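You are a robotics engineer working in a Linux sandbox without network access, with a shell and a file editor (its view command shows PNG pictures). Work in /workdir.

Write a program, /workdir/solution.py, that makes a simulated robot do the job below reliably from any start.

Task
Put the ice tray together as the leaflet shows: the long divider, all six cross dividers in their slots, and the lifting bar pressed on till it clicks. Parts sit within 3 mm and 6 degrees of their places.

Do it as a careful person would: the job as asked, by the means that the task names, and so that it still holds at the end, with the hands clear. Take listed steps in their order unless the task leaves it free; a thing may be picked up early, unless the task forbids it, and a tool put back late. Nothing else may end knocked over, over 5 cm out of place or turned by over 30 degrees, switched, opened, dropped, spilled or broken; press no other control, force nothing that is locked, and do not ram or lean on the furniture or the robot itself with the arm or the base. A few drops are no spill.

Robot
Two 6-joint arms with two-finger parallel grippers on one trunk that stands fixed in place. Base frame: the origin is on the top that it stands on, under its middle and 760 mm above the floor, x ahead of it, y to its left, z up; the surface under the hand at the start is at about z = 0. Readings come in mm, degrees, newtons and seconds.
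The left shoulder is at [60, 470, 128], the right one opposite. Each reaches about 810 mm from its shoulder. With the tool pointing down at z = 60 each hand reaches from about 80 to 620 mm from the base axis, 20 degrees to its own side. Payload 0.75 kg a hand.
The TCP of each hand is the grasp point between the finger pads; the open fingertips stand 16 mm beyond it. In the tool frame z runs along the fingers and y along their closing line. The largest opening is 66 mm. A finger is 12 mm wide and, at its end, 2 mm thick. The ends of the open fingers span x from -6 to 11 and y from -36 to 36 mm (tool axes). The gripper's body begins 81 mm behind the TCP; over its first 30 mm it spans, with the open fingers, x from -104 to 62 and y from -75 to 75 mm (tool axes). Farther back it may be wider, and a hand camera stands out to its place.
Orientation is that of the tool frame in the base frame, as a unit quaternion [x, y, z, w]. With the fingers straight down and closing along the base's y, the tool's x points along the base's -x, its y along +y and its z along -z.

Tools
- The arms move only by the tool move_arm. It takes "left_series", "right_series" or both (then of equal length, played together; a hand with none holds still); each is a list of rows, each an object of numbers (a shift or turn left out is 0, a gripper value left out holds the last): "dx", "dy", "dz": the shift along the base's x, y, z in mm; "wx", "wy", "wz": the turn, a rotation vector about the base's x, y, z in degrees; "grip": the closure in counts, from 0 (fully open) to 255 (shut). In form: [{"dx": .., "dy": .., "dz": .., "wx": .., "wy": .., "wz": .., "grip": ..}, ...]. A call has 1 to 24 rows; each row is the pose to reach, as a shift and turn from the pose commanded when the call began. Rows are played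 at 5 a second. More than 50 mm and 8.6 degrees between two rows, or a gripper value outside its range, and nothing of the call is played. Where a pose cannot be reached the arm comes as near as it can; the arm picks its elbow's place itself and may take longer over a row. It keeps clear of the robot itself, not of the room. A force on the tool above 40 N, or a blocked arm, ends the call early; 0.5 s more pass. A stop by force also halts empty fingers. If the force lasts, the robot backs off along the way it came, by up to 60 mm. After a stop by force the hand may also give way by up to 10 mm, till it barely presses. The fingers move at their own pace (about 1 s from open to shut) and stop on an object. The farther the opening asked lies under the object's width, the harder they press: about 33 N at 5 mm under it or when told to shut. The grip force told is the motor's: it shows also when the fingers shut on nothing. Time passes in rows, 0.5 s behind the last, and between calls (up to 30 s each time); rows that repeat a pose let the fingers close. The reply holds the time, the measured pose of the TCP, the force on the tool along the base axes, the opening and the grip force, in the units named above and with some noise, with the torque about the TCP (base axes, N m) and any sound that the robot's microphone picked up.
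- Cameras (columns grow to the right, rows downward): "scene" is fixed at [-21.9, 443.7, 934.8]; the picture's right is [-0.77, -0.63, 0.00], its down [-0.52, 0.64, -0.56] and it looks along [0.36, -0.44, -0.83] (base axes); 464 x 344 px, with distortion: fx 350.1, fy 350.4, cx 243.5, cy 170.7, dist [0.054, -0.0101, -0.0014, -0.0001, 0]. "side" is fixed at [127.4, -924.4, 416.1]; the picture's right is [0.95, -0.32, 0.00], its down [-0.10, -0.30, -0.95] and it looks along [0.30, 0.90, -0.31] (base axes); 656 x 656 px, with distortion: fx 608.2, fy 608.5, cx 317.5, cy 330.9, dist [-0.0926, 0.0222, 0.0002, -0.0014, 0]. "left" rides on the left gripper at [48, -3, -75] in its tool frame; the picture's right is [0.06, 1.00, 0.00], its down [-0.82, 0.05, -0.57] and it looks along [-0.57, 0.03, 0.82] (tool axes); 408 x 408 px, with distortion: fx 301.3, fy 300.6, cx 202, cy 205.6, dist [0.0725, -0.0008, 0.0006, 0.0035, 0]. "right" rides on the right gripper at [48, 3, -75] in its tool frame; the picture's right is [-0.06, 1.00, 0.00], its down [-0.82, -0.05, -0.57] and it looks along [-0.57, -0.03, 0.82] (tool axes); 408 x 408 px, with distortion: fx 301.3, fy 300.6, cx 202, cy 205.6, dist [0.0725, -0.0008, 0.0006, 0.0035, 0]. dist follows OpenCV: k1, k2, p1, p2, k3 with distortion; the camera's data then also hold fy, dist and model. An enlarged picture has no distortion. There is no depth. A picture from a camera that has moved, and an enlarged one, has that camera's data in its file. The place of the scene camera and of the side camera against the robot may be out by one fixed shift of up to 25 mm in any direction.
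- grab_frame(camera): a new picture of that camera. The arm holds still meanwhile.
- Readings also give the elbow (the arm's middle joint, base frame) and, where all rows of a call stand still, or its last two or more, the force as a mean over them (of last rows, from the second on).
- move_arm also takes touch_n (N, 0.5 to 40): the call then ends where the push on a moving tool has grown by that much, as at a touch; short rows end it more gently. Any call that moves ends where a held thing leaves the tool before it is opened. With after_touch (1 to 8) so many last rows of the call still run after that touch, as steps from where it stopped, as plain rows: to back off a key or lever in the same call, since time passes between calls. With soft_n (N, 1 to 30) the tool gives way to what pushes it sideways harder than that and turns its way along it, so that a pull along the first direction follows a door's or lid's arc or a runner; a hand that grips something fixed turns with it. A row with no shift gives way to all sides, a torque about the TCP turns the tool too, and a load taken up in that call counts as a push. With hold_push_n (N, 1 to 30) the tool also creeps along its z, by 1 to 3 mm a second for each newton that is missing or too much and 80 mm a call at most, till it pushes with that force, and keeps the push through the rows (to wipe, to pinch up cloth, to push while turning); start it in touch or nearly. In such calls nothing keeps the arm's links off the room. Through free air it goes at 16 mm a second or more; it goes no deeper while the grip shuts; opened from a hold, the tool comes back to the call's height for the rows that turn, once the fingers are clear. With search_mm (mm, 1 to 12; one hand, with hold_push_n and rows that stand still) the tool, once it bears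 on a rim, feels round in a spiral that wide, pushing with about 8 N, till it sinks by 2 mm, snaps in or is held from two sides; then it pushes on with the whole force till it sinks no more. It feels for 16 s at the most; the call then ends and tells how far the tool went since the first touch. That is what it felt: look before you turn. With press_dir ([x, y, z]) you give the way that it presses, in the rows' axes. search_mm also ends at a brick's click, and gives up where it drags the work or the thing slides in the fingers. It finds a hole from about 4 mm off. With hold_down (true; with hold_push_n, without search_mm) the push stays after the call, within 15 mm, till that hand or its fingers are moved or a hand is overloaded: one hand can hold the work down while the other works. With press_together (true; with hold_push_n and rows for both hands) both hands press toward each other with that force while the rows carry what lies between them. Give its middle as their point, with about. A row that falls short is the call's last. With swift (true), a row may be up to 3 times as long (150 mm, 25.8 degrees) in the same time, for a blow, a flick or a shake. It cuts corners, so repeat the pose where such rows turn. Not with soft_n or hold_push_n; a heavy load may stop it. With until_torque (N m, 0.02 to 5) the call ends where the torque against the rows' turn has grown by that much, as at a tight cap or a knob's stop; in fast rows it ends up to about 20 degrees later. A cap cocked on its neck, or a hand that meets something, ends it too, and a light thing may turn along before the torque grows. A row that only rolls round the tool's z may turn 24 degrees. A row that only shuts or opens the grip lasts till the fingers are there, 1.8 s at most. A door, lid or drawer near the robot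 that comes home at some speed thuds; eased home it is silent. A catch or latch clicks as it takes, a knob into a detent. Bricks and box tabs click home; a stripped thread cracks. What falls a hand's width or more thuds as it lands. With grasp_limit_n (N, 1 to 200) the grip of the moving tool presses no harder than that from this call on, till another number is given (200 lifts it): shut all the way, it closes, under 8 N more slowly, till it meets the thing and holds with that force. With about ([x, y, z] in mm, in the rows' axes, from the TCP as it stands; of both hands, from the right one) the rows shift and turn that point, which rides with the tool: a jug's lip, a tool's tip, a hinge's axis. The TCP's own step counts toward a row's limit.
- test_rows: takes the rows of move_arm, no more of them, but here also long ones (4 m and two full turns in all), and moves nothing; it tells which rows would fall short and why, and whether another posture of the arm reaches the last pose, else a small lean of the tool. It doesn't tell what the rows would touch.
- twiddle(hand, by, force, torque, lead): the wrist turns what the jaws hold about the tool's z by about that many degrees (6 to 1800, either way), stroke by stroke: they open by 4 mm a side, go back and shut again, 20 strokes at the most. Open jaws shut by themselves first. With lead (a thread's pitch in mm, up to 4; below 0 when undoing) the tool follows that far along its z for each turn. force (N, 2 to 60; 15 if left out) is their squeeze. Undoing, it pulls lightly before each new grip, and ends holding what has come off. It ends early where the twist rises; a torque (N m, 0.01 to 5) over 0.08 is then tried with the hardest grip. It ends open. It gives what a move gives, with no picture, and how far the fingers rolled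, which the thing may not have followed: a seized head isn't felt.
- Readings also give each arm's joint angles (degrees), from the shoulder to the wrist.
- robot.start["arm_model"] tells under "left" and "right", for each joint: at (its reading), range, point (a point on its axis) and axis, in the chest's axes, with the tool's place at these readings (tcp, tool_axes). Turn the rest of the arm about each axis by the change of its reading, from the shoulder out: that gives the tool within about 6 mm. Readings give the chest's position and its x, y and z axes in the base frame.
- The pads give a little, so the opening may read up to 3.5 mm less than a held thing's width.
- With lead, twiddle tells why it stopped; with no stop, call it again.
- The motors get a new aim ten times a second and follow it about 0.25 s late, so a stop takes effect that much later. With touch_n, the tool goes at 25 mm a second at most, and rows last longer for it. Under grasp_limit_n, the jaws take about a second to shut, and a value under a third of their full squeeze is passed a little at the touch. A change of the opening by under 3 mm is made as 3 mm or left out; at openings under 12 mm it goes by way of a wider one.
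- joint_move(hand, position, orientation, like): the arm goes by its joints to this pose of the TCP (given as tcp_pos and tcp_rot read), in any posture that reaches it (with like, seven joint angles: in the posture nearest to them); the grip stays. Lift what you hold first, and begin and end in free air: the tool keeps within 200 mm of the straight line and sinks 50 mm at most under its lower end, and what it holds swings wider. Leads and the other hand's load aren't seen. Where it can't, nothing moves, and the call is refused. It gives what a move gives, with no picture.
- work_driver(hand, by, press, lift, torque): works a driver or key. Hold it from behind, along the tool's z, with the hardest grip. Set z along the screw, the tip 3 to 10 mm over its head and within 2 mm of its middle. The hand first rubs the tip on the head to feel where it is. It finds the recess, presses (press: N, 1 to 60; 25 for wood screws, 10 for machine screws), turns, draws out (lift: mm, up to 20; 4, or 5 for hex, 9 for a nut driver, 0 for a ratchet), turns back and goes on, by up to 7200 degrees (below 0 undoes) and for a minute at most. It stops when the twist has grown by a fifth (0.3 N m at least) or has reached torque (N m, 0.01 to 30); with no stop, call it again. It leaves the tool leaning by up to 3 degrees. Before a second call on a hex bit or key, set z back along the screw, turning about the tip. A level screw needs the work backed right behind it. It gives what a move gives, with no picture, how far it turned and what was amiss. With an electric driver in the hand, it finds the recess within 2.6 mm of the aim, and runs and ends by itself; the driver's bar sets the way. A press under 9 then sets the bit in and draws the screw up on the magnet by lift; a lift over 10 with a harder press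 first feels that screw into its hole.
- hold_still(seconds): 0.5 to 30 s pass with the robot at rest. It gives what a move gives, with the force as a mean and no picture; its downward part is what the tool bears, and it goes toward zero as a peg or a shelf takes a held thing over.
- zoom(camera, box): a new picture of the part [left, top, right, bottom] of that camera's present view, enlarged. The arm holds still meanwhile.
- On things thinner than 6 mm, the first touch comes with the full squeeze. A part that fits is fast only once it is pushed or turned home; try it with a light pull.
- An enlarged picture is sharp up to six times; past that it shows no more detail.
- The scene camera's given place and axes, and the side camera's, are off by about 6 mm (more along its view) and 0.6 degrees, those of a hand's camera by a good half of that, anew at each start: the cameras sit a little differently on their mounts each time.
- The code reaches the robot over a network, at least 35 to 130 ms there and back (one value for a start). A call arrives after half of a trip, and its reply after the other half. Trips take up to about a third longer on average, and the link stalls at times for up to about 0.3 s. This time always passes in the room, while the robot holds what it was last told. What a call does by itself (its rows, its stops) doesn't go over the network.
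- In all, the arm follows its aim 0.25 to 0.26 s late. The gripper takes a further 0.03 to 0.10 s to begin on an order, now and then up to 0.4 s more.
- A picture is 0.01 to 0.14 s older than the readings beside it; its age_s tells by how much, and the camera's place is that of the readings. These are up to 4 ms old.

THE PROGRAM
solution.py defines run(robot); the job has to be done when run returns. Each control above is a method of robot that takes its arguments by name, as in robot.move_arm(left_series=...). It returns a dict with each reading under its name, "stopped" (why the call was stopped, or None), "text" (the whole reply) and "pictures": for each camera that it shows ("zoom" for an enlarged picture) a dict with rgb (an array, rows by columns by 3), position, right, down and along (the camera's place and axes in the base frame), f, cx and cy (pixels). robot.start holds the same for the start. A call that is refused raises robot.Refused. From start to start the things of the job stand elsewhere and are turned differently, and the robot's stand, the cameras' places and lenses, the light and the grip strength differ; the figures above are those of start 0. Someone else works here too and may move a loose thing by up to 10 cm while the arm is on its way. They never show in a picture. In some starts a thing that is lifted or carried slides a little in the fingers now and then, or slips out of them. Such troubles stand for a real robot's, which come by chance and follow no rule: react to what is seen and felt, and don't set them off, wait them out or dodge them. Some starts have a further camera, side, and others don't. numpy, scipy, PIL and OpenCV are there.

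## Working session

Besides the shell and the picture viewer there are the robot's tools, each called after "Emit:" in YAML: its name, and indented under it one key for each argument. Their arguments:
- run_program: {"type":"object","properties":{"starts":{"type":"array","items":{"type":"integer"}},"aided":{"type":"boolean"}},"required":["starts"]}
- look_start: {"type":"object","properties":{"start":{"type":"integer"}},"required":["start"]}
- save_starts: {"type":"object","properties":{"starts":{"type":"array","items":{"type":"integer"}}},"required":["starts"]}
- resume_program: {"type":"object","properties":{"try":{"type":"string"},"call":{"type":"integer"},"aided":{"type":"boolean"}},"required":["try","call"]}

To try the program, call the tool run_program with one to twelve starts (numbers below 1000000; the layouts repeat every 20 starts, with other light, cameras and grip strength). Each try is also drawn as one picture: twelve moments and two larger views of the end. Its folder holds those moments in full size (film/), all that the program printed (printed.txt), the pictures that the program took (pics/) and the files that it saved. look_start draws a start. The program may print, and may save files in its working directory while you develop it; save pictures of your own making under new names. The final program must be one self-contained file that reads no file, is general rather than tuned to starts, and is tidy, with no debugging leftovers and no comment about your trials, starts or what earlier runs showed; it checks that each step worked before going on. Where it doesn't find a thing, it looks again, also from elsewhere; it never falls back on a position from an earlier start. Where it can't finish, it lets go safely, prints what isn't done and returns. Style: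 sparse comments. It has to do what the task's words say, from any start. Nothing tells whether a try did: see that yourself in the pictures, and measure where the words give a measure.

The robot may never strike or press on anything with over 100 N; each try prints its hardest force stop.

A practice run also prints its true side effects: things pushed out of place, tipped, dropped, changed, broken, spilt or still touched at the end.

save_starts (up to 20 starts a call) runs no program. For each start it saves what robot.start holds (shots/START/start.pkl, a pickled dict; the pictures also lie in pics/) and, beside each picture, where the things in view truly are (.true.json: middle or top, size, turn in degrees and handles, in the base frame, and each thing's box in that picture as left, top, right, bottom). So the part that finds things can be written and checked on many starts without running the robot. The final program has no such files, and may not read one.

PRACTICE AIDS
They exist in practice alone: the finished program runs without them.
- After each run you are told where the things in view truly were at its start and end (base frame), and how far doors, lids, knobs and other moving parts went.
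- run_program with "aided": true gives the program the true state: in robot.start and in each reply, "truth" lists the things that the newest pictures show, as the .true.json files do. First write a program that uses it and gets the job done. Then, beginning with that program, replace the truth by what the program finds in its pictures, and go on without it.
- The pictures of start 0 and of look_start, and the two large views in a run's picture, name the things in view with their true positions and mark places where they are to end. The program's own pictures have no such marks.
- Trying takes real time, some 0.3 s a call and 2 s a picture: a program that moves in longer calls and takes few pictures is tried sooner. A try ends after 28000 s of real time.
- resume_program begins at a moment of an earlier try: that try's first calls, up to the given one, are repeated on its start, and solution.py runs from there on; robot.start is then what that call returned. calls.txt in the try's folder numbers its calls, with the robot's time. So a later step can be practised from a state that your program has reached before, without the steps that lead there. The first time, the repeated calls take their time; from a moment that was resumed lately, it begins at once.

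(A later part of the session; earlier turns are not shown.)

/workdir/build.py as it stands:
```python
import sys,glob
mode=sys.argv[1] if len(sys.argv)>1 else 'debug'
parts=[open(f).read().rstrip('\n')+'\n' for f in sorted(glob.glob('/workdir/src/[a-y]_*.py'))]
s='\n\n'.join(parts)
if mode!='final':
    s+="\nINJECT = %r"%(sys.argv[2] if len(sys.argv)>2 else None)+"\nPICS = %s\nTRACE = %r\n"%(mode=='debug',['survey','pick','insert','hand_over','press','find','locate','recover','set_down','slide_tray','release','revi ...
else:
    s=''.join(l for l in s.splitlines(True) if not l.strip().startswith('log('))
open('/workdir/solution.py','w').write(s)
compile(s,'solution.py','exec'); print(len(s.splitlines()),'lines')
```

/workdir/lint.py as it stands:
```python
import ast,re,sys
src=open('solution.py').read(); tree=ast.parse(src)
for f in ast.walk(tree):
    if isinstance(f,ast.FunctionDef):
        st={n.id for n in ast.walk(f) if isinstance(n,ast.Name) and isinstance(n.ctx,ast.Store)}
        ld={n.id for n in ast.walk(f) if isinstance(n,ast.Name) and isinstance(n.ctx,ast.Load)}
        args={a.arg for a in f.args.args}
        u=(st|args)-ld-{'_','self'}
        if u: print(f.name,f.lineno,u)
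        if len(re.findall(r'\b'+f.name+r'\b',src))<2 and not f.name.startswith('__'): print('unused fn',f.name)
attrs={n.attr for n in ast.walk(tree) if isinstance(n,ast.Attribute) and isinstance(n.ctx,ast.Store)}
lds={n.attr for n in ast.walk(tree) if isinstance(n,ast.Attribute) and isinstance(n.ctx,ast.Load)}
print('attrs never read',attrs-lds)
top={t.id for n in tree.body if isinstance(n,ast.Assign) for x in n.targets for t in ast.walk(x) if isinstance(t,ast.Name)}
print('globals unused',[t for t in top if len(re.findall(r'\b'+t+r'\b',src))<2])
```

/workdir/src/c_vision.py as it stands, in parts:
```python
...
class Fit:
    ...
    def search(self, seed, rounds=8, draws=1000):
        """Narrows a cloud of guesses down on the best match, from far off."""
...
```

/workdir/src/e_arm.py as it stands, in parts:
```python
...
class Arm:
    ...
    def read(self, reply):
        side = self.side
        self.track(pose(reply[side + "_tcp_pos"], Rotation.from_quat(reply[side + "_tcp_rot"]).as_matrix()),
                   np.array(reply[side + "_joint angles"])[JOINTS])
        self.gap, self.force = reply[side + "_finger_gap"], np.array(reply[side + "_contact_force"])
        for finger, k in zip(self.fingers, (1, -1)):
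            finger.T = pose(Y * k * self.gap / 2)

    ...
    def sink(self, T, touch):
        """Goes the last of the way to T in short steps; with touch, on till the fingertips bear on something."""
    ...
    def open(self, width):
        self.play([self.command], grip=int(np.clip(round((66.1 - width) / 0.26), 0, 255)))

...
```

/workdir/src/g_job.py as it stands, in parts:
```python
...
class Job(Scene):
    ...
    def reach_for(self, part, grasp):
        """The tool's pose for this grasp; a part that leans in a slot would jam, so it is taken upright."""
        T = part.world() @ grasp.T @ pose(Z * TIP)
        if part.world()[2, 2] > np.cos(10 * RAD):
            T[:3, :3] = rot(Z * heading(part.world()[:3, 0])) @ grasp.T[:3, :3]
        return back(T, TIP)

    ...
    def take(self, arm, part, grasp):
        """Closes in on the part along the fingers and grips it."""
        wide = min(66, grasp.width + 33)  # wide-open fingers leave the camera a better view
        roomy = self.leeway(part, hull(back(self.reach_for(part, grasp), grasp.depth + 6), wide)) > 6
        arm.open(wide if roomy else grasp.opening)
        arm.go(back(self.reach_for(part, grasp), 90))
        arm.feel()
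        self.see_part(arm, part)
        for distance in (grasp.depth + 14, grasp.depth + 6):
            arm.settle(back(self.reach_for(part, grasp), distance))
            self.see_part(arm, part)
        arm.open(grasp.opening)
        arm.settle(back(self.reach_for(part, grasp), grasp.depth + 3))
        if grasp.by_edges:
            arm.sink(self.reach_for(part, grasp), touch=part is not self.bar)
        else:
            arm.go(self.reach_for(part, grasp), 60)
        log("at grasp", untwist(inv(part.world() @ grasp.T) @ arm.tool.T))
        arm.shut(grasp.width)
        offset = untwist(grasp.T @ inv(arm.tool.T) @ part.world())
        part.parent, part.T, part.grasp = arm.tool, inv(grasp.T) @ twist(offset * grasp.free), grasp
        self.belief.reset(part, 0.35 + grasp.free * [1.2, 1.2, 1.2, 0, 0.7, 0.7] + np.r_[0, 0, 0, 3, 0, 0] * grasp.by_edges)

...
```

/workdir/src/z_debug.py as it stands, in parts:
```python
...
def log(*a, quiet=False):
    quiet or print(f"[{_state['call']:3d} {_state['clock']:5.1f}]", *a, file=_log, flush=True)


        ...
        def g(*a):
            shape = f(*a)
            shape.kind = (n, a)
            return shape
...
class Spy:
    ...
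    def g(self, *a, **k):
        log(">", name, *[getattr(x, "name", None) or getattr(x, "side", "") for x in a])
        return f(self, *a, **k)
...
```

```bash
cd /workdir && grep -v '^\[.*\] m[0-9]' runs/053_start206/log.txt | grep -v '\] grasp\|\] error\|distance' | cut -c1-170 | grep -B12 -A3 'TROUBLE' | sed -n '1,95p'
```

```text
[110 168.6] at grasp [ 0.   0.5 -0.4 -0.1 -0.1  0.1]
[112 170.8] gap 1.9 3.0
[115 173.6] in hand [-0.3 -0.1 -0.1 -0.2  0.4  0.2]
[115 173.6] > insert cross divider 6
[132 199.4] > release cross divider 6
[137 204.9] seated (True, array([0.2, 0.4, 0.3, 1.3, 0.1, 0.1]))
[137 204.9] way out cross divider 5 -9.8 []
[137 204.9] > pick cross divider 5
[147 221.0] at grasp [-0.5  0.3 -0.8  0.1 -0.1 -0.1]
[149 223.0] gap 1.9 3.0
[152 225.8] in hand [-1.   0.  -1.  -0.   0.4  0.2]
[152 225.8] INJECT wedge cross divider 5 4 14
[158 236.8] TROUBLE wedged on purpose
[158 236.8] > withdraw
[161 242.3] > recover 
[162 242.3] > find rack 
--
[192 311.8] at grasp [ 0.7 -0.1 -0.9 -0.3 -0.1  0.2]
[194 313.8] gap 1.9 3.0
[197 316.6] in hand [ 0.  -0.1 -0.4 -0.2 -0.1  0.1]
[197 316.6] > insert cross divider 3
[223 354.5] > release cross divider 3
[228 360.3] seated (True, array([ 0.2, -0.5,  1.9, -0.5, -0.3,  0.1]))
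[228 360.3] way out cross divider 2 -7.4 []
[228 360.3] > pick cross divider 2
[238 375.9] at grasp [ 0.3 -0.2 -0.2 -0.1 -0.   0.2]
[240 377.9] gap 2.0 3.0
[243 380.7] in hand [ 1.3 -0.1  0.4 -0.1 -0.3  0.1]
[243 380.7] INJECT wedge cross divider 2 4 14
[243 380.7] TROUBLE the left arm cannot reach its next pose
[243 380.7] > withdraw
[243 380.7] > recover 
[244 380.7] > insert cross divider 2
[274 426.5] > release cross divider 2
[279 432.4] seated (True, array([-0.5,  0.2,  1.3,  0.4,  0.5, -0.1]))
[279 432.4] way out cross divider 1 -6.5 []
[279 432.4] > pick cross divider 1
[289 449.9] at grasp [-0.5 -0.3 -1.   0.2  0.2  0.3]
[291 451.8] gap 2.0 3.0
[294 454.6] in hand [ 1.8 -0.   0.4 -0.   0.2  0.1]
[294 454.6] INJECT wedge cross divider 1 -12 -25
[299 465.0] TROUBLE wedged on purpose
[299 465.0] > withdraw
[302 472.2] > recover 
[303 472.2] > find rack 
--
[380 679.1] > pick cross divider 5
[393 708.3] sink 6 [ 0.2 -0.3 -6.1] [ 3.1 -2.   0. ]
[394 709.4] sink 4 [ 0.3 -0.4 -4.6] [ 2.9 -1.8  0.1]
[395 710.3] sink 2 [ 0.6 -0.5 -1.4] [ 2.3 -2.   1. ]
[396 711.4] sink 0 [ 0.1  0.3 -1. ] [ 3.  -1.6  0.3]
[397 712.3] sink -1.5 [ 0.7 -0.   1.8] [ 2.3 -1.3  0.3]
[398 713.3] sink -3 [ 0.4 -0.3  1.8] [-2.   1.  -0.3]
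[398 713.3] at grasp [ 0.4 -0.3  1.8  0.1  0.   0.2]
[400 715.8] gap 46.8 47.7
[403 718.6] in hand [-0.3 -0.4  0.2  1.2  0.5 -1.2]
[403 718.6] > hand_over cross divider 5
[406 727.5] in hand [-0.3 -0.7  0.2  0.6  0.4 -1.2]
[409 734.4] TROUBLE the cross divider 5 is not where it was
[409 734.4] > withdraw
[412 742.6] > recover 
[413 742.6] > hand_over cross divider 5
[416 748.0] in hand [-0.3 -0.8  0.2  0.3  0.4 -1.2]
[419 753.0] TROUBLE the cross divider 5 is not where it was
[419 753.0] > withdraw
[422 759.3] > recover 
[423 759.3] > set_down cross divider 5
--
[621 1150.1] > pick cross divider 1
[634 1177.4] sink 6 [ 0.4  0.9 -5.5] [-2.2  0.5 -0.9]
[635 1178.4] sink 4 [-0.   0.  -5.2] [-1.3  0.4  0.9]
[636 1179.4] sink 2 [ 0.  -0.3 -2.6] [ 0.7 -0.1  0.7]
[637 1180.4] sink 0 [0.3 1.1 0.5] [ 0.2 -0.7  2.5]
[638 1181.4] sink -1.5 [0.  0.3 1.2] [1.9 0.6 0.3]
[639 1182.4] sink -3 [0.  0.9 3.2] [ 0.8 -0.6  0.1]
[639 1182.4] at grasp [ 0.   0.9  3.2 -0.1  0.1 -0.1]
[641 1184.9] gap 46.8 47.7
[644 1187.7] in hand [ 0.3 -3.2  0.1  0.5 -0.2 -0.4]
[644 1187.7] > hand_over cross divider 1
[646 1193.4] in hand [ 0.4 -3.1  0.2  0.6 -0.3 -0.2]
[649 1199.0] TROUBLE the cross divider 1 is not where it was
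[649 1199.0] > withdraw
[652 1206.0] > recover 
[654 1213.3] > find tray 
[672 1256.1] TROUBLE the tray is not to be seen
[672 1256.1] > withdraw
[673 1265.0] > recover 
[674 1265.0] > find tray 
[692 1314.3] TROUBLE the tray is not to be seen
[692 1314.3] > withdraw
[693 1323.4] > recover 
[694 1323.4] > find tray 
[712 1373.0] TROUBLE the tray is not to be seen
[712 1373.0] > withdraw
[713 1382.5] > recover 
```

```bash
cd /workdir && grep -v '^\[.*\] m[0-9]' runs/053_start208/log.txt | grep -v '\] grasp\|\] error\|distance' | cut -c1-170 | sed -n '136,260p' | grep -v 'way out\|> insert\|> release\|seated'
```

```text
[405 701.2] > recover 
[406 701.2] > find rack 
[409 705.7] > locate cross divider 3
[417 719.1] inspect [0.03, 0.24, 0.32, 0.31, 0.4, 0.4, 0.38] (array([292.9, 261.9,  24.6]), array([-0.4,  3.1,  9.5]))
[423 739.2] inspect [-0.3, 0.46, 0.89, 0.65, 0.82, 0.63, 0.89, 0.89, 0.63] (array([298.8, 262.4,  21.7]), array([-0.5,  8.7,  4.9]))
[423 739.2] > pick cross divider 1
[433 763.5] at grasp [-0.1 -1.4 -0.1 -3.7 -0.1  0.1]
[435 765.4] gap 2.0 3.0
[438 768.2] in hand [ 1.2 -0.4  0.3 -0.7 -0.1  0.1]
[438 768.2] INJECT wedge cross divider 1 -19 -25
[440 773.0] FORCE left [-3.6  0.1 24.7] [316.8 292.8  71. ]
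[440 773.0] TROUBLE the left hand met something
[440 773.0] > withdraw
[442 776.5] > recover 
[470 810.6] > locate cross divider 5
[478 827.5] inspect [-0.01, 0.29, 0.28] (array([305.3, 189. ,  26.9]), array([-0.7, -0.5, 10. ]))
[484 844.2] inspect [0.69, 0.91, 0.64, 0.91, 0.64, 0.64, 0.91, 0.91, 0.64] (array([303.2, 189.4,  23.3]), array([  0.4, -10. ,   0.1]))
[484 844.2] > pick cross divider 5
[494 865.5] sink 6 [-0.   0.2 -5.9] [-0.4  0.3 -0.3]
[495 866.5] sink 4 [-1.2 -0.7 -5. ] [ 0.  -0.1  1. ]
[496 867.5] sink 2 [-0.3  0.3 -1.8] [ 1.1 -0.8  0.1]
[497 868.5] sink 0 [-0.1 -0.  -0.9] [ 1.  -1.8  1. ]
[498 869.5] sink -1.5 [-1.2 -0.9  1.1] [-0.2  1.6  0.6]
[499 870.4] sink -3 [-1.3 -1.   1.5] [-0.4  0.9  1. ]
[499 870.4] at grasp [-1.3 -1.   1.5  0.3 -0.3  0.1]
[501 872.9] gap 46.8 47.7
[504 875.7] in hand [-1.5  0.8 -0.4 -0.2 -1.   0.1]
[504 875.7] > hand_over cross divider 5
[506 879.0] in hand [-1.6  1.1 -0.3  0.1 -1.  -0. ]
[516 891.8] at grasp [ 0.8 -0.6  0.4  0.1 -0.   0.1]
[518 893.7] gap 2.2 3.0
[522 900.3] in hand [ 4.4 -0.2  7.8 -0.2 -0.  -0.3]
[545 930.0] > locate cross divider 3
[553 947.0] inspect [0.02, 0.3, 0.32, 0.33, 0.32, 0.33, 0.36] (array([289.9, 259.2,  26.6]), array([-0.3,  1.1,  9.9]))
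[559 965.8] inspect [-0.1, 0.47, 0.89, 0.65, 0.79, 0.66, 0.89, 0.89, 0.66] (array([298. , 259.9,  21.6]), array([-0.5,  8.7,  4.9]))
[570 993.1] pushed [ 0.2 -1.  -0.6  0.   0.1 -0. ] [-3.4  2.1  1.8]
[571 995.5] > locate cross divider 3
[579 1011.8] inspect [-0.19, 0.3, 0.3, 0.33, 0.32, 0.34, 0.42] (array([314.4, 258.9,  26.3]), array([-0.1,  3.5,  9.4]))
[585 1031.2] inspect [-0.11, 0.4, 0.88, 0.65, 0.87, 0.67, 0.88, 0.88, 0.67] (array([323. , 259.4,  21.4]), array([-0.1,  8.7,  5. ]))
[596 1058.9] pushed [ 0.4 -1.   0.8  0.2 -0.2  0.2] [-2.3  1.8 -0.7]
[597 1061.3] > locate cross divider 3
[605 1077.3] inspect [0.02, 0.23, 0.18] (array([319.7, 260.8,  24. ]), array([ 3.7, -0.4,  9.3]))
[611 1094.5] inspect [0.17, 0.66, 0.9, 0.66, 0.9, 0.66, 0.9, 0.9, 0.66] (array([372.5, 250.9,  15.7]), array([-1.9,  9.8,  0.6]))
[611 1094.5] > pick cross divider 3
[621 1118.2] sink 6 [-0.1 -0.9 -5.7] [ 1.9 -0.2 -0.5]
[622 1119.2] sink 4 [ 1.   0.5 -2.6] [ 2.8 -2.1  0.5]
[623 1120.2] sink 2 [ 0.9  0.3 -1.6] [0.4 0.1 1. ]
[624 1121.2] sink 0 [-0.1  0.4  0.2] [ 1.8 -1.3 -0.1]
[625 1122.2] sink -1.5 [-0.9  0.1  2.6] [-2.   2.  -0.3]
[626 1123.3] sink -3 [-0.8 -0.6  2.6] [ 0.8 -0.6  0.8]
[626 1123.3] at grasp [-0.8 -0.6  2.6  0.2 -0.1  0.1]
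[628 1126.0] gap 46.8 47.7
[631 1128.8] in hand [-2.4 -2.5  0.4  0.6  0.9  0.5]
[631 1128.8] > hand_over cross divider 3
[634 1137.0] in hand [-2.3 -2.5  0.5  0.6  0.9  0.7]
[648 1156.9] at grasp [ 0.5  1.  -0.  -0.2 -0.1  0.1]
[650 1159.1] gap 2.2 3.0
[654 1167.9] in hand [ 1.2 -0.1 -0.1 -0.2 -0.8 -0.2]
[677 1199.4] > pick cross divider 2
[691 1223.5] at grasp [-0.1  1.3  0.1  7.  -0.1 -0.3]
[693 1225.4] gap 2.2 3.0
[696 1228.2] in hand [ 1.3  0.1  0.6 -0.1 -0.3  0.1]
[732 1275.9] > review
[738 1283.4] > locate lifting bar
[746 1308.0] inspect [0.82, 0.4, 0.59, 0.49, 0.36, 0.48, 0.82, 0.82, 0.48] (array([ 268.6, -318.4,   16.8]), array([-0.8,  0.2, 10. ]))
[746 1308.0] > pick lifting bar
[756 1330.7] at grasp [ 0.6 -0.6 -0.4 -1.5  0.8 -0.4]
[758 1333.1] gap 10.9 12.0
[761 1335.9] in hand [-1.9  0.1 -2.8  0.1 -2.7 -0.4]
[778 1365.7] > press right
[779 1370.0] FORCE right [-1.2 -2.1 17.9] [249.4   1.6  62.1]
[779 1370.0] press 10 [-1.2 -2.1 17.9] 0.7 
[780 1371.0] FORCE right [-0.6 -5.1 21.9] [249.6   1.8  62. ]
[780 1371.0] press 15 [-0.6 -5.1 21.9] 0.8 
[781 1372.0] SOUND heard: snap
[781 1372.0] press 20 [-0.5 -0.3 16.6] 1.2 snap
[787 1376.9] > review
[794 1385.7] > slide_tray 
[794 1385.7] wall left 3.8
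[794 1385.7] wall left 3.8
[794 1385.7] wall right 3.8
[794 1385.7] wall right 3.8
[794 1385.7] wall right 4.1
[794 1385.7] wall right 4.1
[806 1411.3] gap 2.5 3
[807 1413.9] behind [ 1.6 -1.2  0. ] [-4.9 -3.8  0. ]
[813 1423.0] > withdraw
[816 1431.8] tray [352.1 -46.5   0. ] -28.4
[816 1431.8] rack [305.5 242.8   0.1] -89.3
[816 1431.8] board [ 296.  -320.5   -0.1] -93.5
[816 1431.8] left offsets [-0.6 -0.8  1.2  0.8  1.1  0. ]
[816 1431.8] right offsets [ 0.4  0.2 -0.6  0.6  1.2  2.3]
```

```bash
cd /workdir && python3 - <<'E'
p='src/g_job.py'; s=open(p).read()
s=s.replace("""            arm.sink(self.reach_for(part, grasp), touch=part is not self.bar)
""","""            # every other go stops short, lest the fingertips close on what the part lies on
            deep = part is not self.bar and len([g for _, g in part.tried if g.by_edges]) % 2 == 1
            arm.sink(self.reach_for(part, grasp), deep)
""")
open(p,'w').write(s)
E
python3 build.py nopics wedge && python3 lint.py
```

```text
2186 lines
attrs never read set()
globals unused []
```

Emit:
run_program:
  starts: [206,208]

```text
start 206: the program ran to its end; ended at 1413 s after 758 calls; force stops 0; side effects: none; picture: runs/054_start206/film.png
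truly, at the start (base frame, mm): ice tray middle [342.0, 77.0, 18.0], turned 161.0 degrees; long divider middle [338.0, -260.0, 31.0], turned -90.0 degrees; cross divider middle [308.0, 405.0, 34.0], turned 0.0 degrees; cross divider middle [308.0, 367.0, 34.0], turned 0.0 degrees; cross divider middle [308.0, 329.0, 34.0], turned 0.0 degrees; cross divider middle [308.0, 291.0, 34.0], turned 0.0 degrees; cross divider middle [308.0, 253.0, 34.0], turned 0.0 degrees; cross divider middle [308.0, 215.0, 34.0], turned 0.0 degrees; lifting bar middle [278.0, -260.0, 34.0], turned -90.0 degrees; divider rack middle [308.0, 310.0, 11.0], turned -90.0 degrees; drying board middle [308.0, -260.0, 11.0], turned -90.0 degrees; crisper box middle [475.0, 606.0, 86.0], turned -90.0 degrees; nutcracker lever middle [667.0, 462.0, 200.0], turned to 100.0 degrees (shut 0.0, open 100.0); nutcracker middle [527.0, 462.0, 29.0], turned -90.0 degrees; ice tray leaflet middle [656.0, -203.0, 133.0], turned -87.0 degrees; coffee mill crank middle [650.0, 36.0, 237.0], turned to 0.0 degrees (shut 0.0, open 360.0)
truly, at the end (base frame, mm): ice tray middle [344.0, 78.0, 18.0], turned 160.0 degrees; long divider middle [344.0, 77.0, 25.0], turned -20.0 degrees; cross divider middle [264.0, 106.0, 28.0], turned 70.0 degrees; cross divider middle [360.0, 71.0, 28.0], turned 70.0 degrees; cross divider middle [392.0, 60.0, 28.0], turned 70.0 degrees; cross divider middle [296.0, 95.0, 28.0], turned 70.0 degrees; cross divider middle [328.0, 83.0, 28.0], turned -110.0 degrees; cross divider middle [424.0, 48.0, 28.0], turned -110.0 degrees; lifting bar middle [344.0, 77.0, 50.0], turned -20.0 degrees; divider rack middle [348.0, 315.0, 11.0], turned -97.0 degrees; drying board middle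 [307.0, -260.0, 11.0], turned -90.0 degrees; ice tray leaflet middle [656.0, -203.0, 133.0], turned -87.0 degrees; coffee mill crank middle [650.0, 36.0, 237.0], turned to 0.0 degrees (shut 0.0, open 360.0); nutcracker middle [527.0, 463.0, 29.0], turned -90.0 degrees; nutcracker lever middle [667.0, 462.0, 200.0], turned to 100.0 degrees (shut 0.0, open 100.0); crisper box middle [486.0, 639.0, 85.0], turned -88.0 degrees
truly, parts that move: nutcracker lever turns from 0 (shut) to 100 (open) degrees: 100 at the start, 100 to 100 on the way, 100 at the end; coffee mill crank turns from 0 (shut) to 360 (open) degrees: 0 at the start, 0 to 0 on the way, 0 at the end
Trying again: wedged on purpose.
Trying again: the left arm cannot reach its next pose.
Trying again: wedged on purpose.
Trying again: the rack came up with the cross divider 1.
The ice tray is assembled.

start 208: the program ran to its end; ended at 1065 s after 620 calls; force stops 0; side effects: none; picture: runs/054_start208/film.png
truly, at the start (base frame, mm): ice tray middle [338.0, -49.0, 18.0], turned 149.0 degrees; long divider middle [330.0, -324.0, 31.0], turned -93.0 degrees; cross divider middle [302.0, 345.0, 34.0], turned 2.0 degrees; cross divider middle [303.0, 307.0, 34.0], turned 2.0 degrees; cross divider middle [305.0, 269.0, 34.0], turned 2.0 degrees; cross divider middle [307.0, 231.0, 34.0], turned 2.0 degrees; cross divider middle [308.0, 193.0, 34.0], turned 2.0 degrees; cross divider middle [310.0, 155.0, 34.0], turned 2.0 degrees; lifting bar middle [270.0, -320.0, 34.0], turned -93.0 degrees; divider rack middle [306.0, 250.0, 11.0], turned -88.0 degrees; coffee mill crank middle [650.0, -14.0, 237.0], turned to 0.0 degrees (shut 0.0, open 360.0); drying board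 middle [300.0, -322.0, 11.0], turned -93.0 degrees; nutcracker middle [527.0, 412.0, 29.0], turned -90.0 degrees; nutcracker lever middle [667.0, 412.0, 200.0], turned to 100.0 degrees (shut 0.0, open 100.0); ice tray leaflet middle [639.0, -283.0, 133.0], turned -96.0 degrees; crisper box middle [475.0, 556.0, 86.0], turned -90.0 degrees
truly, at the end (base frame, mm): ice tray middle [354.0, -49.0, 18.0], turned 152.0 degrees; long divider middle [354.0, -49.0, 25.0], turned -28.0 degrees; cross divider middle [369.0, -57.0, 28.0], turned 62.0 degrees; cross divider middle [429.0, -89.0, 28.0], turned 62.0 degrees; cross divider middle [399.0, -73.0, 28.0], turned 62.0 degrees; cross divider middle [339.0, -41.0, 28.0], turned -118.0 degrees; cross divider middle [309.0, -25.0, 28.0], turned 62.0 degrees; cross divider middle [279.0, -9.0, 28.0], turned -118.0 degrees; lifting bar middle [354.0, -49.0, 50.0], turned 152.0 degrees; divider rack middle [310.0, 244.0, 11.0], turned -88.0 degrees; drying board middle [302.0, -322.0, 11.0], turned -93.0 degrees; ice tray leaflet middle [639.0, -283.0, 133.0], turned -96.0 degrees; coffee mill crank middle [650.0, -14.0, 237.0], turned to 0.0 degrees (shut 0.0, open 360.0); folded white t-shirt middle [271.0, -370.0, -174.0], turned -89.0 degrees; nutcracker middle [527.0, 412.0, 29.0], turned -90.0 degrees
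truly, parts that move: coffee mill crank turns from 0 (shut) to 360 (open) degrees: 0 at the start, 0 to 0 on the way, 0 at the end; nutcracker lever turns from 0 (shut) to 100 (open) degrees: 100 at the start, 100 to 100 on the way, 100 at the end
Trying again: wedged on purpose.
Trying again: wedged on purpose.
Trying again: the left hand met something.
The ice tray is assembled.
```

```bash
cd /workdir && grep -v '^\[.*\] m[0-9]' runs/054_start206/log.txt | grep -v '\] grasp\|\] error\|distance' | cut -c1-170 | grep -v 'way out\|> insert\|> release\|seated' | sed -n '45,175p'; python3 - <<'E'
import re,numpy as np,collections
q=collections.defaultdict(list)
for l in open('/workdir/runs/054_start206/log.txt'):
    m=re.search(r'm\d+ ([LR]) (tray|cross di|rack|board)\s+q=([\d.]+)',l)
    if m: q[m[1],m[2]].append(float(m[3]))
print({k:(len(v),np.median(v)) for k,v in q.items()})
E
```

```text
[254 406.1] in hand [ 0.7 -0.   0.4 -0.1  0.1  0.1]
[254 406.1] INJECT wedge cross divider 2 4 14
[254 406.1] TROUBLE the left arm cannot reach its next pose
[254 406.1] > withdraw
[254 406.1] > recover 
[277 438.8] > pick cross divider 1
[289 457.4] at grasp [ 0.2  0.2 -0.9  0.4  0.1  0. ]
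[291 459.4] gap 1.9 3.0
[294 462.2] in hand [ 0.8 -0.1 -0.2 -0.2  0.2  0.1]
[294 462.2] INJECT wedge cross divider 1 -12 -25
[299 472.4] TROUBLE wedged on purpose
[299 472.4] > withdraw
[302 479.5] > recover 
[303 479.5] > find rack 
[306 484.7] > locate cross divider 1
[313 496.1] inspect [0.13, 0.16, 0.31, 0.28, 0.23, 0.27, 0.28] (array([300.1, 407. ,  36.9]), array([-1.9, -1.8,  9.7]))
[317 511.9] inspect [0.39, 0.87, 0.4, 0.49, 0.67, 0.67, 0.87, 0.87, 0.67] (array([304.5, 401.3,  11.3]), array([ 0.1, -8.7,  5. ]))
[317 511.9] > locate cross divider 5
[325 538.6] inspect [-0.07, 0.25, 0.32, 0.31, 0.39, 0.85, 0.59] (array([304.7, 256.4,  22.1]), array([-0.2,  8.5,  5.3]))
[335 563.4] pushed [-0.5 -0.2 -0.6 -0.  -0.2  0.3] [-3.9  2.5  3.5]
[336 565.8] > locate cross divider 5
[344 582.6] inspect [0.25, -0.06, 0.34, 0.33, 0.42, 0.42, 0.39] (array([321.2, 254.4,  24.4]), array([-0.2,  3.3,  9.4]))
[350 604.2] inspect [-0.16, 0.4, 0.8, 0.63, 0.81, 0.62, 0.8, 0.8, 0.62] (array([328.2, 253.8,  21.7]), array([-0.1,  8.9,  4.5]))
[360 636.6] pushed [-0.4  0.4  0.1 -0.2  0.2  0.1] [ 2.8 -1.9  0.5]
[361 639.1] > locate cross divider 5
[369 656.5] inspect [0.18, 0.25, 0.42, 0.38, 0.41, 0.42, 0.38] (array([283. , 252.2,  25.7]), array([0. , 3.2, 9.5]))
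[375 680.0] inspect [0.18, 0.41, 0.84, 0.64, 0.66, 0.66, 0.84, 0.84, 0.66] (array([286.2, 252.5,  21.8]), array([-0.1,  8.7,  5. ]))
[375 680.0] > pick cross divider 5
[386 709.5] sink 6 [ 0.5 -0.8 -5.5] [-1.7  1.3 -0.5]
[387 710.5] sink 4 [-0.5 -0.8 -5. ] [ 0.4 -1.8  0.8]
[388 711.5] sink 2 [-0.4 -1.  -2.5] [ 0.9 -2.1  0.8]
[389 712.5] sink 0 [ 0.7 -0.7 -0.3] [ 0.9 -1.4  0.5]
[390 713.5] sink -1.5 [-0.7  0.   0.5] [-0.8 -0.1  1.6]
[391 714.5] sink -3 [ 0.3 -0.9  2.2] [ 0.6 -0.2  1.7]
[391 714.5] at grasp [ 0.3 -0.9  2.2  0.1  0.   0.2]
[393 717.1] gap 46.8 47.7
[396 720.0] in hand [ 2.  -4.4  0.4 -0.9 -0.7 -1. ]
[396 720.0] > hand_over cross divider 5
[399 728.8] in hand [ 2.3 -4.2  0.4 -1.  -0.7 -1.2]
[409 742.7] at grasp [ 0.1 -1.1  0.1  0.2  0.2  0. ]
[411 744.7] gap 1.9 3.0
[415 752.4] in hand [-1.7 -0.1 -3.2 -0.2  0.2 -0.1]
[437 783.7] > locate cross divider 1
[444 797.8] inspect [0.28, 0.18, 0.31, 0.47, 0.25, 0.43, 0.31] (array([294.5, 393.2,  67.6]), array([ 1.4,  0.8, -9.9]))
[448 813.0] inspect [0.4, 0.87, 0.41, 0.52, 0.67, 0.67, 0.87, 0.87, 0.67] (array([310.3, 398.5,  11.4]), array([ 0.2, -8.7,  5. ]))
[448 813.0] > pick cross divider 4
[461 847.9] at grasp [ 0.7  2.5 -0.4  4.7  0.1 -0.1]
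[463 849.8] gap 2.0 3.0
[466 852.7] in hand [ 1.4 -0.   1.  -0.1 -0.3  0.1]
[504 903.7] > locate cross divider 1
[511 919.2] inspect [0.16, 0.35, 0.26, 0.2, 0.46, 0.5, 0.49] (array([307.1, 400.5,  14.2]), array([-0.6, -1.3,  9.9]))
[515 936.7] inspect [0.4, 0.88, 0.35, 0.5, 0.66, 0.66, 0.88, 0.87, 0.66] (array([310.6, 401.3,  11.3]), array([ 0.3, -8.7,  5. ]))
[526 973.3] pushed [-1.4  1.1 -0.8 -0.1 -0.1  0.1] [-3.4  0.9 -0.2]
[527 975.7] > locate cross divider 1
[534 989.1] inspect [0.17, 0.26, 0.1] (array([319.6, 407.3,  18.1]), array([ 0.3, -3. ,  9.5]))
[538 1002.4] inspect [0.25, 0.87, 0.19, 0.27, 0.64, 0.64, 0.87, 0.87, 0.64] (array([356.8, 398.5,  11.6]), array([-0.5, -8.6,  5. ]))
[549 1034.8] pushed [-0.3 -0.6  0.  -0.1  0.1  0.3] [-3.7  1.1  1.2]
[550 1037.2] > locate cross divider 1
[557 1050.8] inspect [-0.12, 0.21, 0.12] (array([336.2, 408.9,  23.1]), array([ 0.2, -1.1,  9.9]))
[561 1063.0] inspect [0.16, 0.85, 0.06, 0.14, 0.62, 0.62, 0.85, 0.85, 0.61] (array([393.2, 395.2,  10. ]), array([-0.6, -8.6,  5. ]))
[561 1063.0] > pick cross divider 1
[572 1088.8] sink 6 [-0.1  1.4 -6. ] [ 1.4 -0.5 -0.5]
[573 1089.8] sink 4 [ 0.5  2.2 -3.5] [-1.2  0.3 -0.5]
[574 1090.8] sink 2 [-0.7  0.8 -3.2] [-0.6 -0.1  0.5]
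[575 1091.8] sink 0 [0.1 2.4 0.6] [-0.1  0.6  0.5]
[576 1092.8] sink -1.5 [0.5 1.7 1.1] [-0.9  0.1 -0.5]
[577 1093.8] sink -3 [-0.4  0.7  1.8] [ 1.  -0.1  1.1]
[577 1093.8] at grasp [-0.4  0.7  1.8  0.  -0.1  0.5]
[579 1096.5] gap 46.8 47.7
[582 1099.3] in hand [-0.8  1.9  0.2 -0.7  0.5 -0.5]
[585 1107.4] TROUBLE the rack came up with the cross divider 1
[585 1107.4] > withdraw
[586 1111.1] > recover 
[587 1111.1] > find rack 
[590 1116.3] > locate cross divider 1
[597 1127.2] inspect [0.14, 0.22, 0.28] (array([360.4, 405.8,  31.7]), array([ 1.5, -2.7,  9.5]))
[601 1140.9] inspect [0.18, 0.15, 0.86, 0.66, 0.21, 0.66, 0.86, 0.86, 0.66] (array([401.3, 396.6,  10.8]), array([-1. , -8.6,  5. ]))
[601 1140.9] > pick cross divider 1
[614 1169.2] sink 6 [ 0.   0.6 -6.2] [ 0.8  0.5 -1.8]
[615 1170.4] sink 4 [ 0.4  0.6 -3. ] [ 0.  -0.2  0. ]
[616 1171.4] sink 2 [ 0.6  0.7 -2.2] [-2.8  0.   0. ]
[617 1172.3] sink 0 [ 0.1  0.8 -0.3] [0.7 0.8 2. ]
[617 1172.3] at grasp [ 0.1  0.8 -0.3 -0.2  0.1 -0. ]
[619 1175.0] gap 46.8 47.7
[622 1177.8] in hand [-0.   0.   0.1  0.3 -0.4 -0.4]
[622 1177.8] > hand_over cross divider 1
[624 1183.4] in hand [-0.1  0.   0.1  0.3 -0.4 -0.3]
[635 1198.3] at grasp [ 0.3 -1.2  1.3  0.2  0.3  0.5]
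[637 1200.3] gap 2.2 3.0
[641 1207.2] in hand [-0.8 -0.  -0.2 -0.4 -0.7 -0.2]
[665 1240.2] > review
[671 1248.6] > locate lifting bar
[679 1273.6] inspect [0.89, 0.89, 0.53, 0.5, 0.41, 0.47, 0.89, 0.89, 0.47] (array([ 274.2, -258.7,   15. ]), array([-0.1, -0.1, 10. ]))
[679 1273.6] > pick lifting bar
[689 1298.2] at grasp [-1.4  0.8 -1.2  0.2  0.6 -0.2]
[691 1300.4] gap 11.1 12.0
[694 1303.2] in hand [-2.3  0.6 -1.9  0.9 -0.2 -0.4]
[719 1342.1] > press right
[720 1346.3] FORCE right [-1.2 -2.5 17.4] [240.   41.4  67.3]
[720 1346.3] press 10 [-1.2 -2.5 17.4] 0.7 
[721 1347.3] FORCE right [-0.8 -3.9 21.2] [240.2  42.5  67.2]
[721 1347.3] press 15 [-0.8 -3.9 21.2] 0.8 
[722 1348.3] FORCE right [-1.7 -4.  23.7] [240.5  43.6  67.2]
[722 1348.3] press 20 [-1.7 -4.  23.7] 0.9 
[723 1349.3] FORCE right [-2.6 -4.5 25.7] [240.9  44.9  66.1]
[723 1349.3] SOUND heard: snap
[723 1349.3] press 25 [-2.6 -4.5 25.7] 2.1 snap
[729 1354.0] > review
[736 1364.2] > slide_tray 
[736 1364.2] wall left 4.2
[736 1364.2] wall left 4.2
[736 1364.2] wall left 4.1
[736 1364.2] wall left 4.1
[736 1364.2] wall right 4.1
[736 1364.2] wall right 4.1
[748 1393.7] gap 2.6 3
[749 1396.5] behind [ 0.2 -0.5  0. ] [-3.3  3.4 -1.6]
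[755 1405.5] > withdraw
[758 1412.8] tray [341.8  78.1  -0. ] -19.4
[758 1412.8] rack [346.  315.1  -0.1] -96.9
[758 1412.8] board [ 303.3 -259.4   -0. ] -89.7
[758 1412.8] left offsets [ 1.6  0.3 -0.2 -3.9  0.4 -1. ]
[758 1412.8] right offsets [-0.6  0.1 -0.2  0.9  2.1  0.3]
[758 1412.8] cpu 460.148083346
{('R', 'board'): (16, np.float64(0.81)), ('L', 'rack'): (99, np.float64(0.83)), ('R', 'tray'): (60, np.float64(0.9)), ('L', 'tray'): (65, np.float64(0.84)), ('L', 'cross di'): (95, np.float64(0.91)), ('R', 'cross di'): (59, np.float64(0.91))}
```

View /workdir/runs/054_start206/film.png

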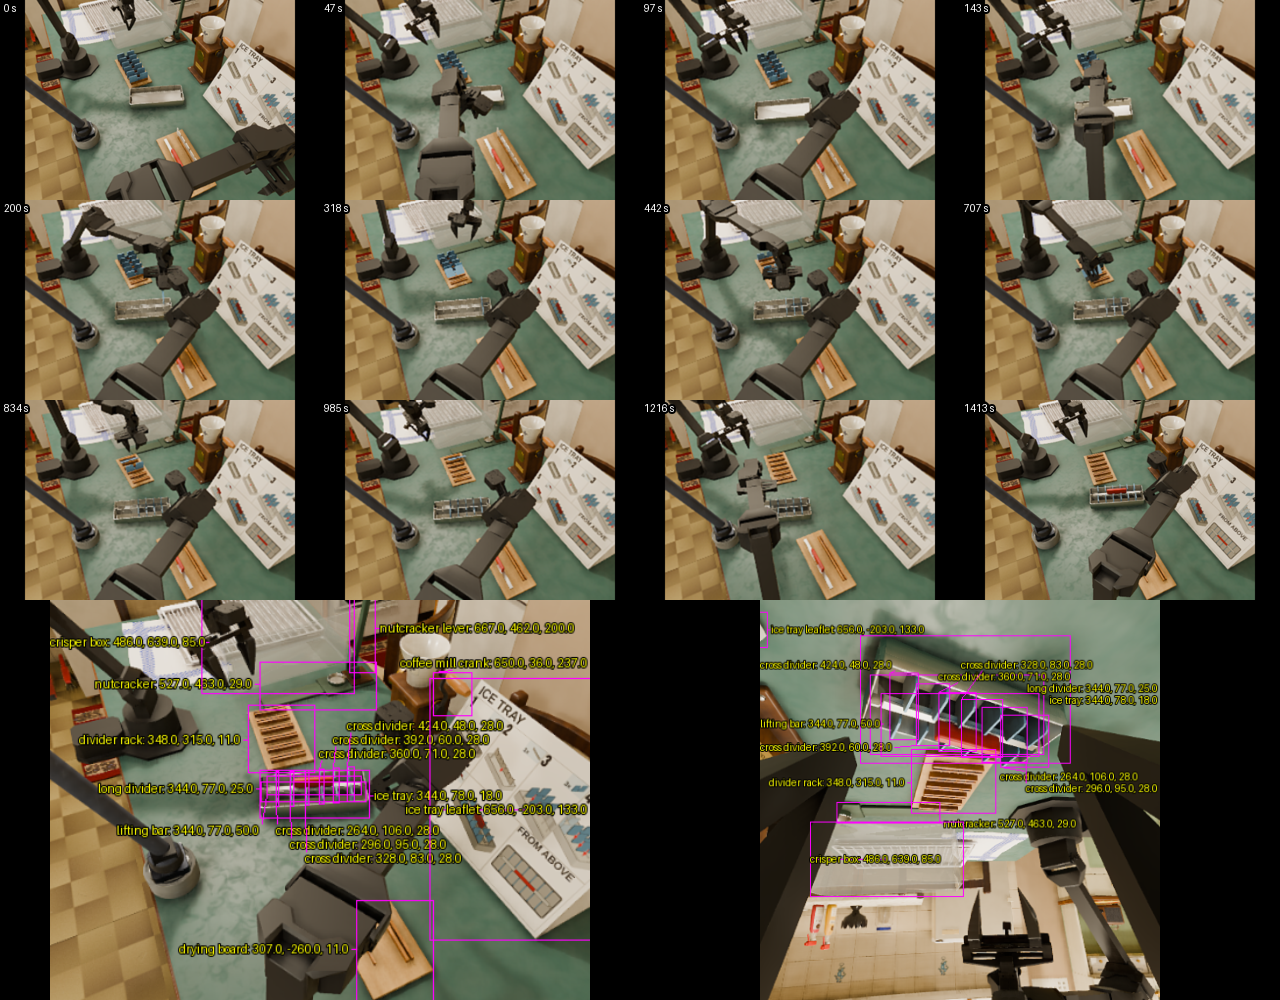

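```bash
cd /workdir && python3 build.py final && python3 lint.py && awk 'length>125' solution.py; grep -n 'log(\|INJECT\|pickle\|open("' solution.py; cp solution.py old/solution_final_d.py; rm -rf old/src_055; cp -r src old/src_055; grep -n '#' solution.py | cut -c1-150
```

```text
1917 lines
attrs never read set()
globals unused []
315:        self.log = np.log(cv2.GaussianBlur(image, (0, 0), 0.7) + 15)
316:        r, g, b = cv2.split(np.log(cv2.GaussianBlur(image, (0, 0), 1.0) + 8) - np.float32(cast))
18:# ---------------------------------------------------------------- poses
85:# ---------------------------------------------------------------- shapes
181:# Each thing has its origin under its middle, x along its length and z up.
264:# ---------------------------------------------------------------- pictures
268:    depth_error = 0.0  # how much more than usual one picture may misjudge its distance
555:            # neighbouring points share their errors, so many count for less than their number
573:        if len(self.bodies) > 1:  # faces in each other's shade lose their colour
578:# ---------------------------------------------------------------- belief
659:# ---------------------------------------------------------------- arms
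957:        self.track(camera_pose(picture) @ inv(self.mount), self.tool.q)  # a resting arm creeps
976:# ---------------------------------------------------------------- the things
979:PAD = 3.2  # the middle of the finger pads lies this far along the tool's x
981:WORK_AREA = np.array([(90, 470), (-480, 400)])  # in x and y
1059:        self.free = np.r_[1 - closing, closing]  # the ways in which the part can slide between the pads
1119:        # after a long shift, its row of slots may have been matched one off
1140:        if part in self.crosses:  # the edges of the fitted parts would pass for its own
1259:        for view in views:  # each picture's place is a little off
1270:        # a part looks much the same upside down, or shifted along its length
1314:# ---------------------------------------------------------------- the job
1316:EASY, HARD = -4, 4  # costs of a grasp with room to spare, and of one with none
1447:                    # a tightly folded arm is stiff, a stretched one soft and unsure
1516:        # seen edge-on, a loose divider tells little of its distance
1524:        wide = min(66, grasp.width + 33)  # wide-open fingers leave the camera a better view
1536:            # every other go stops short, lest the fingertips close on what the part lies on
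1749:        # the bar clicks only on dividers that are down
1876:            fitted.remove(self.long)  # the bar sits on it and hides it
1894:        if self.open_steps == [self.bar]:  # no divider goes in past the bar
```

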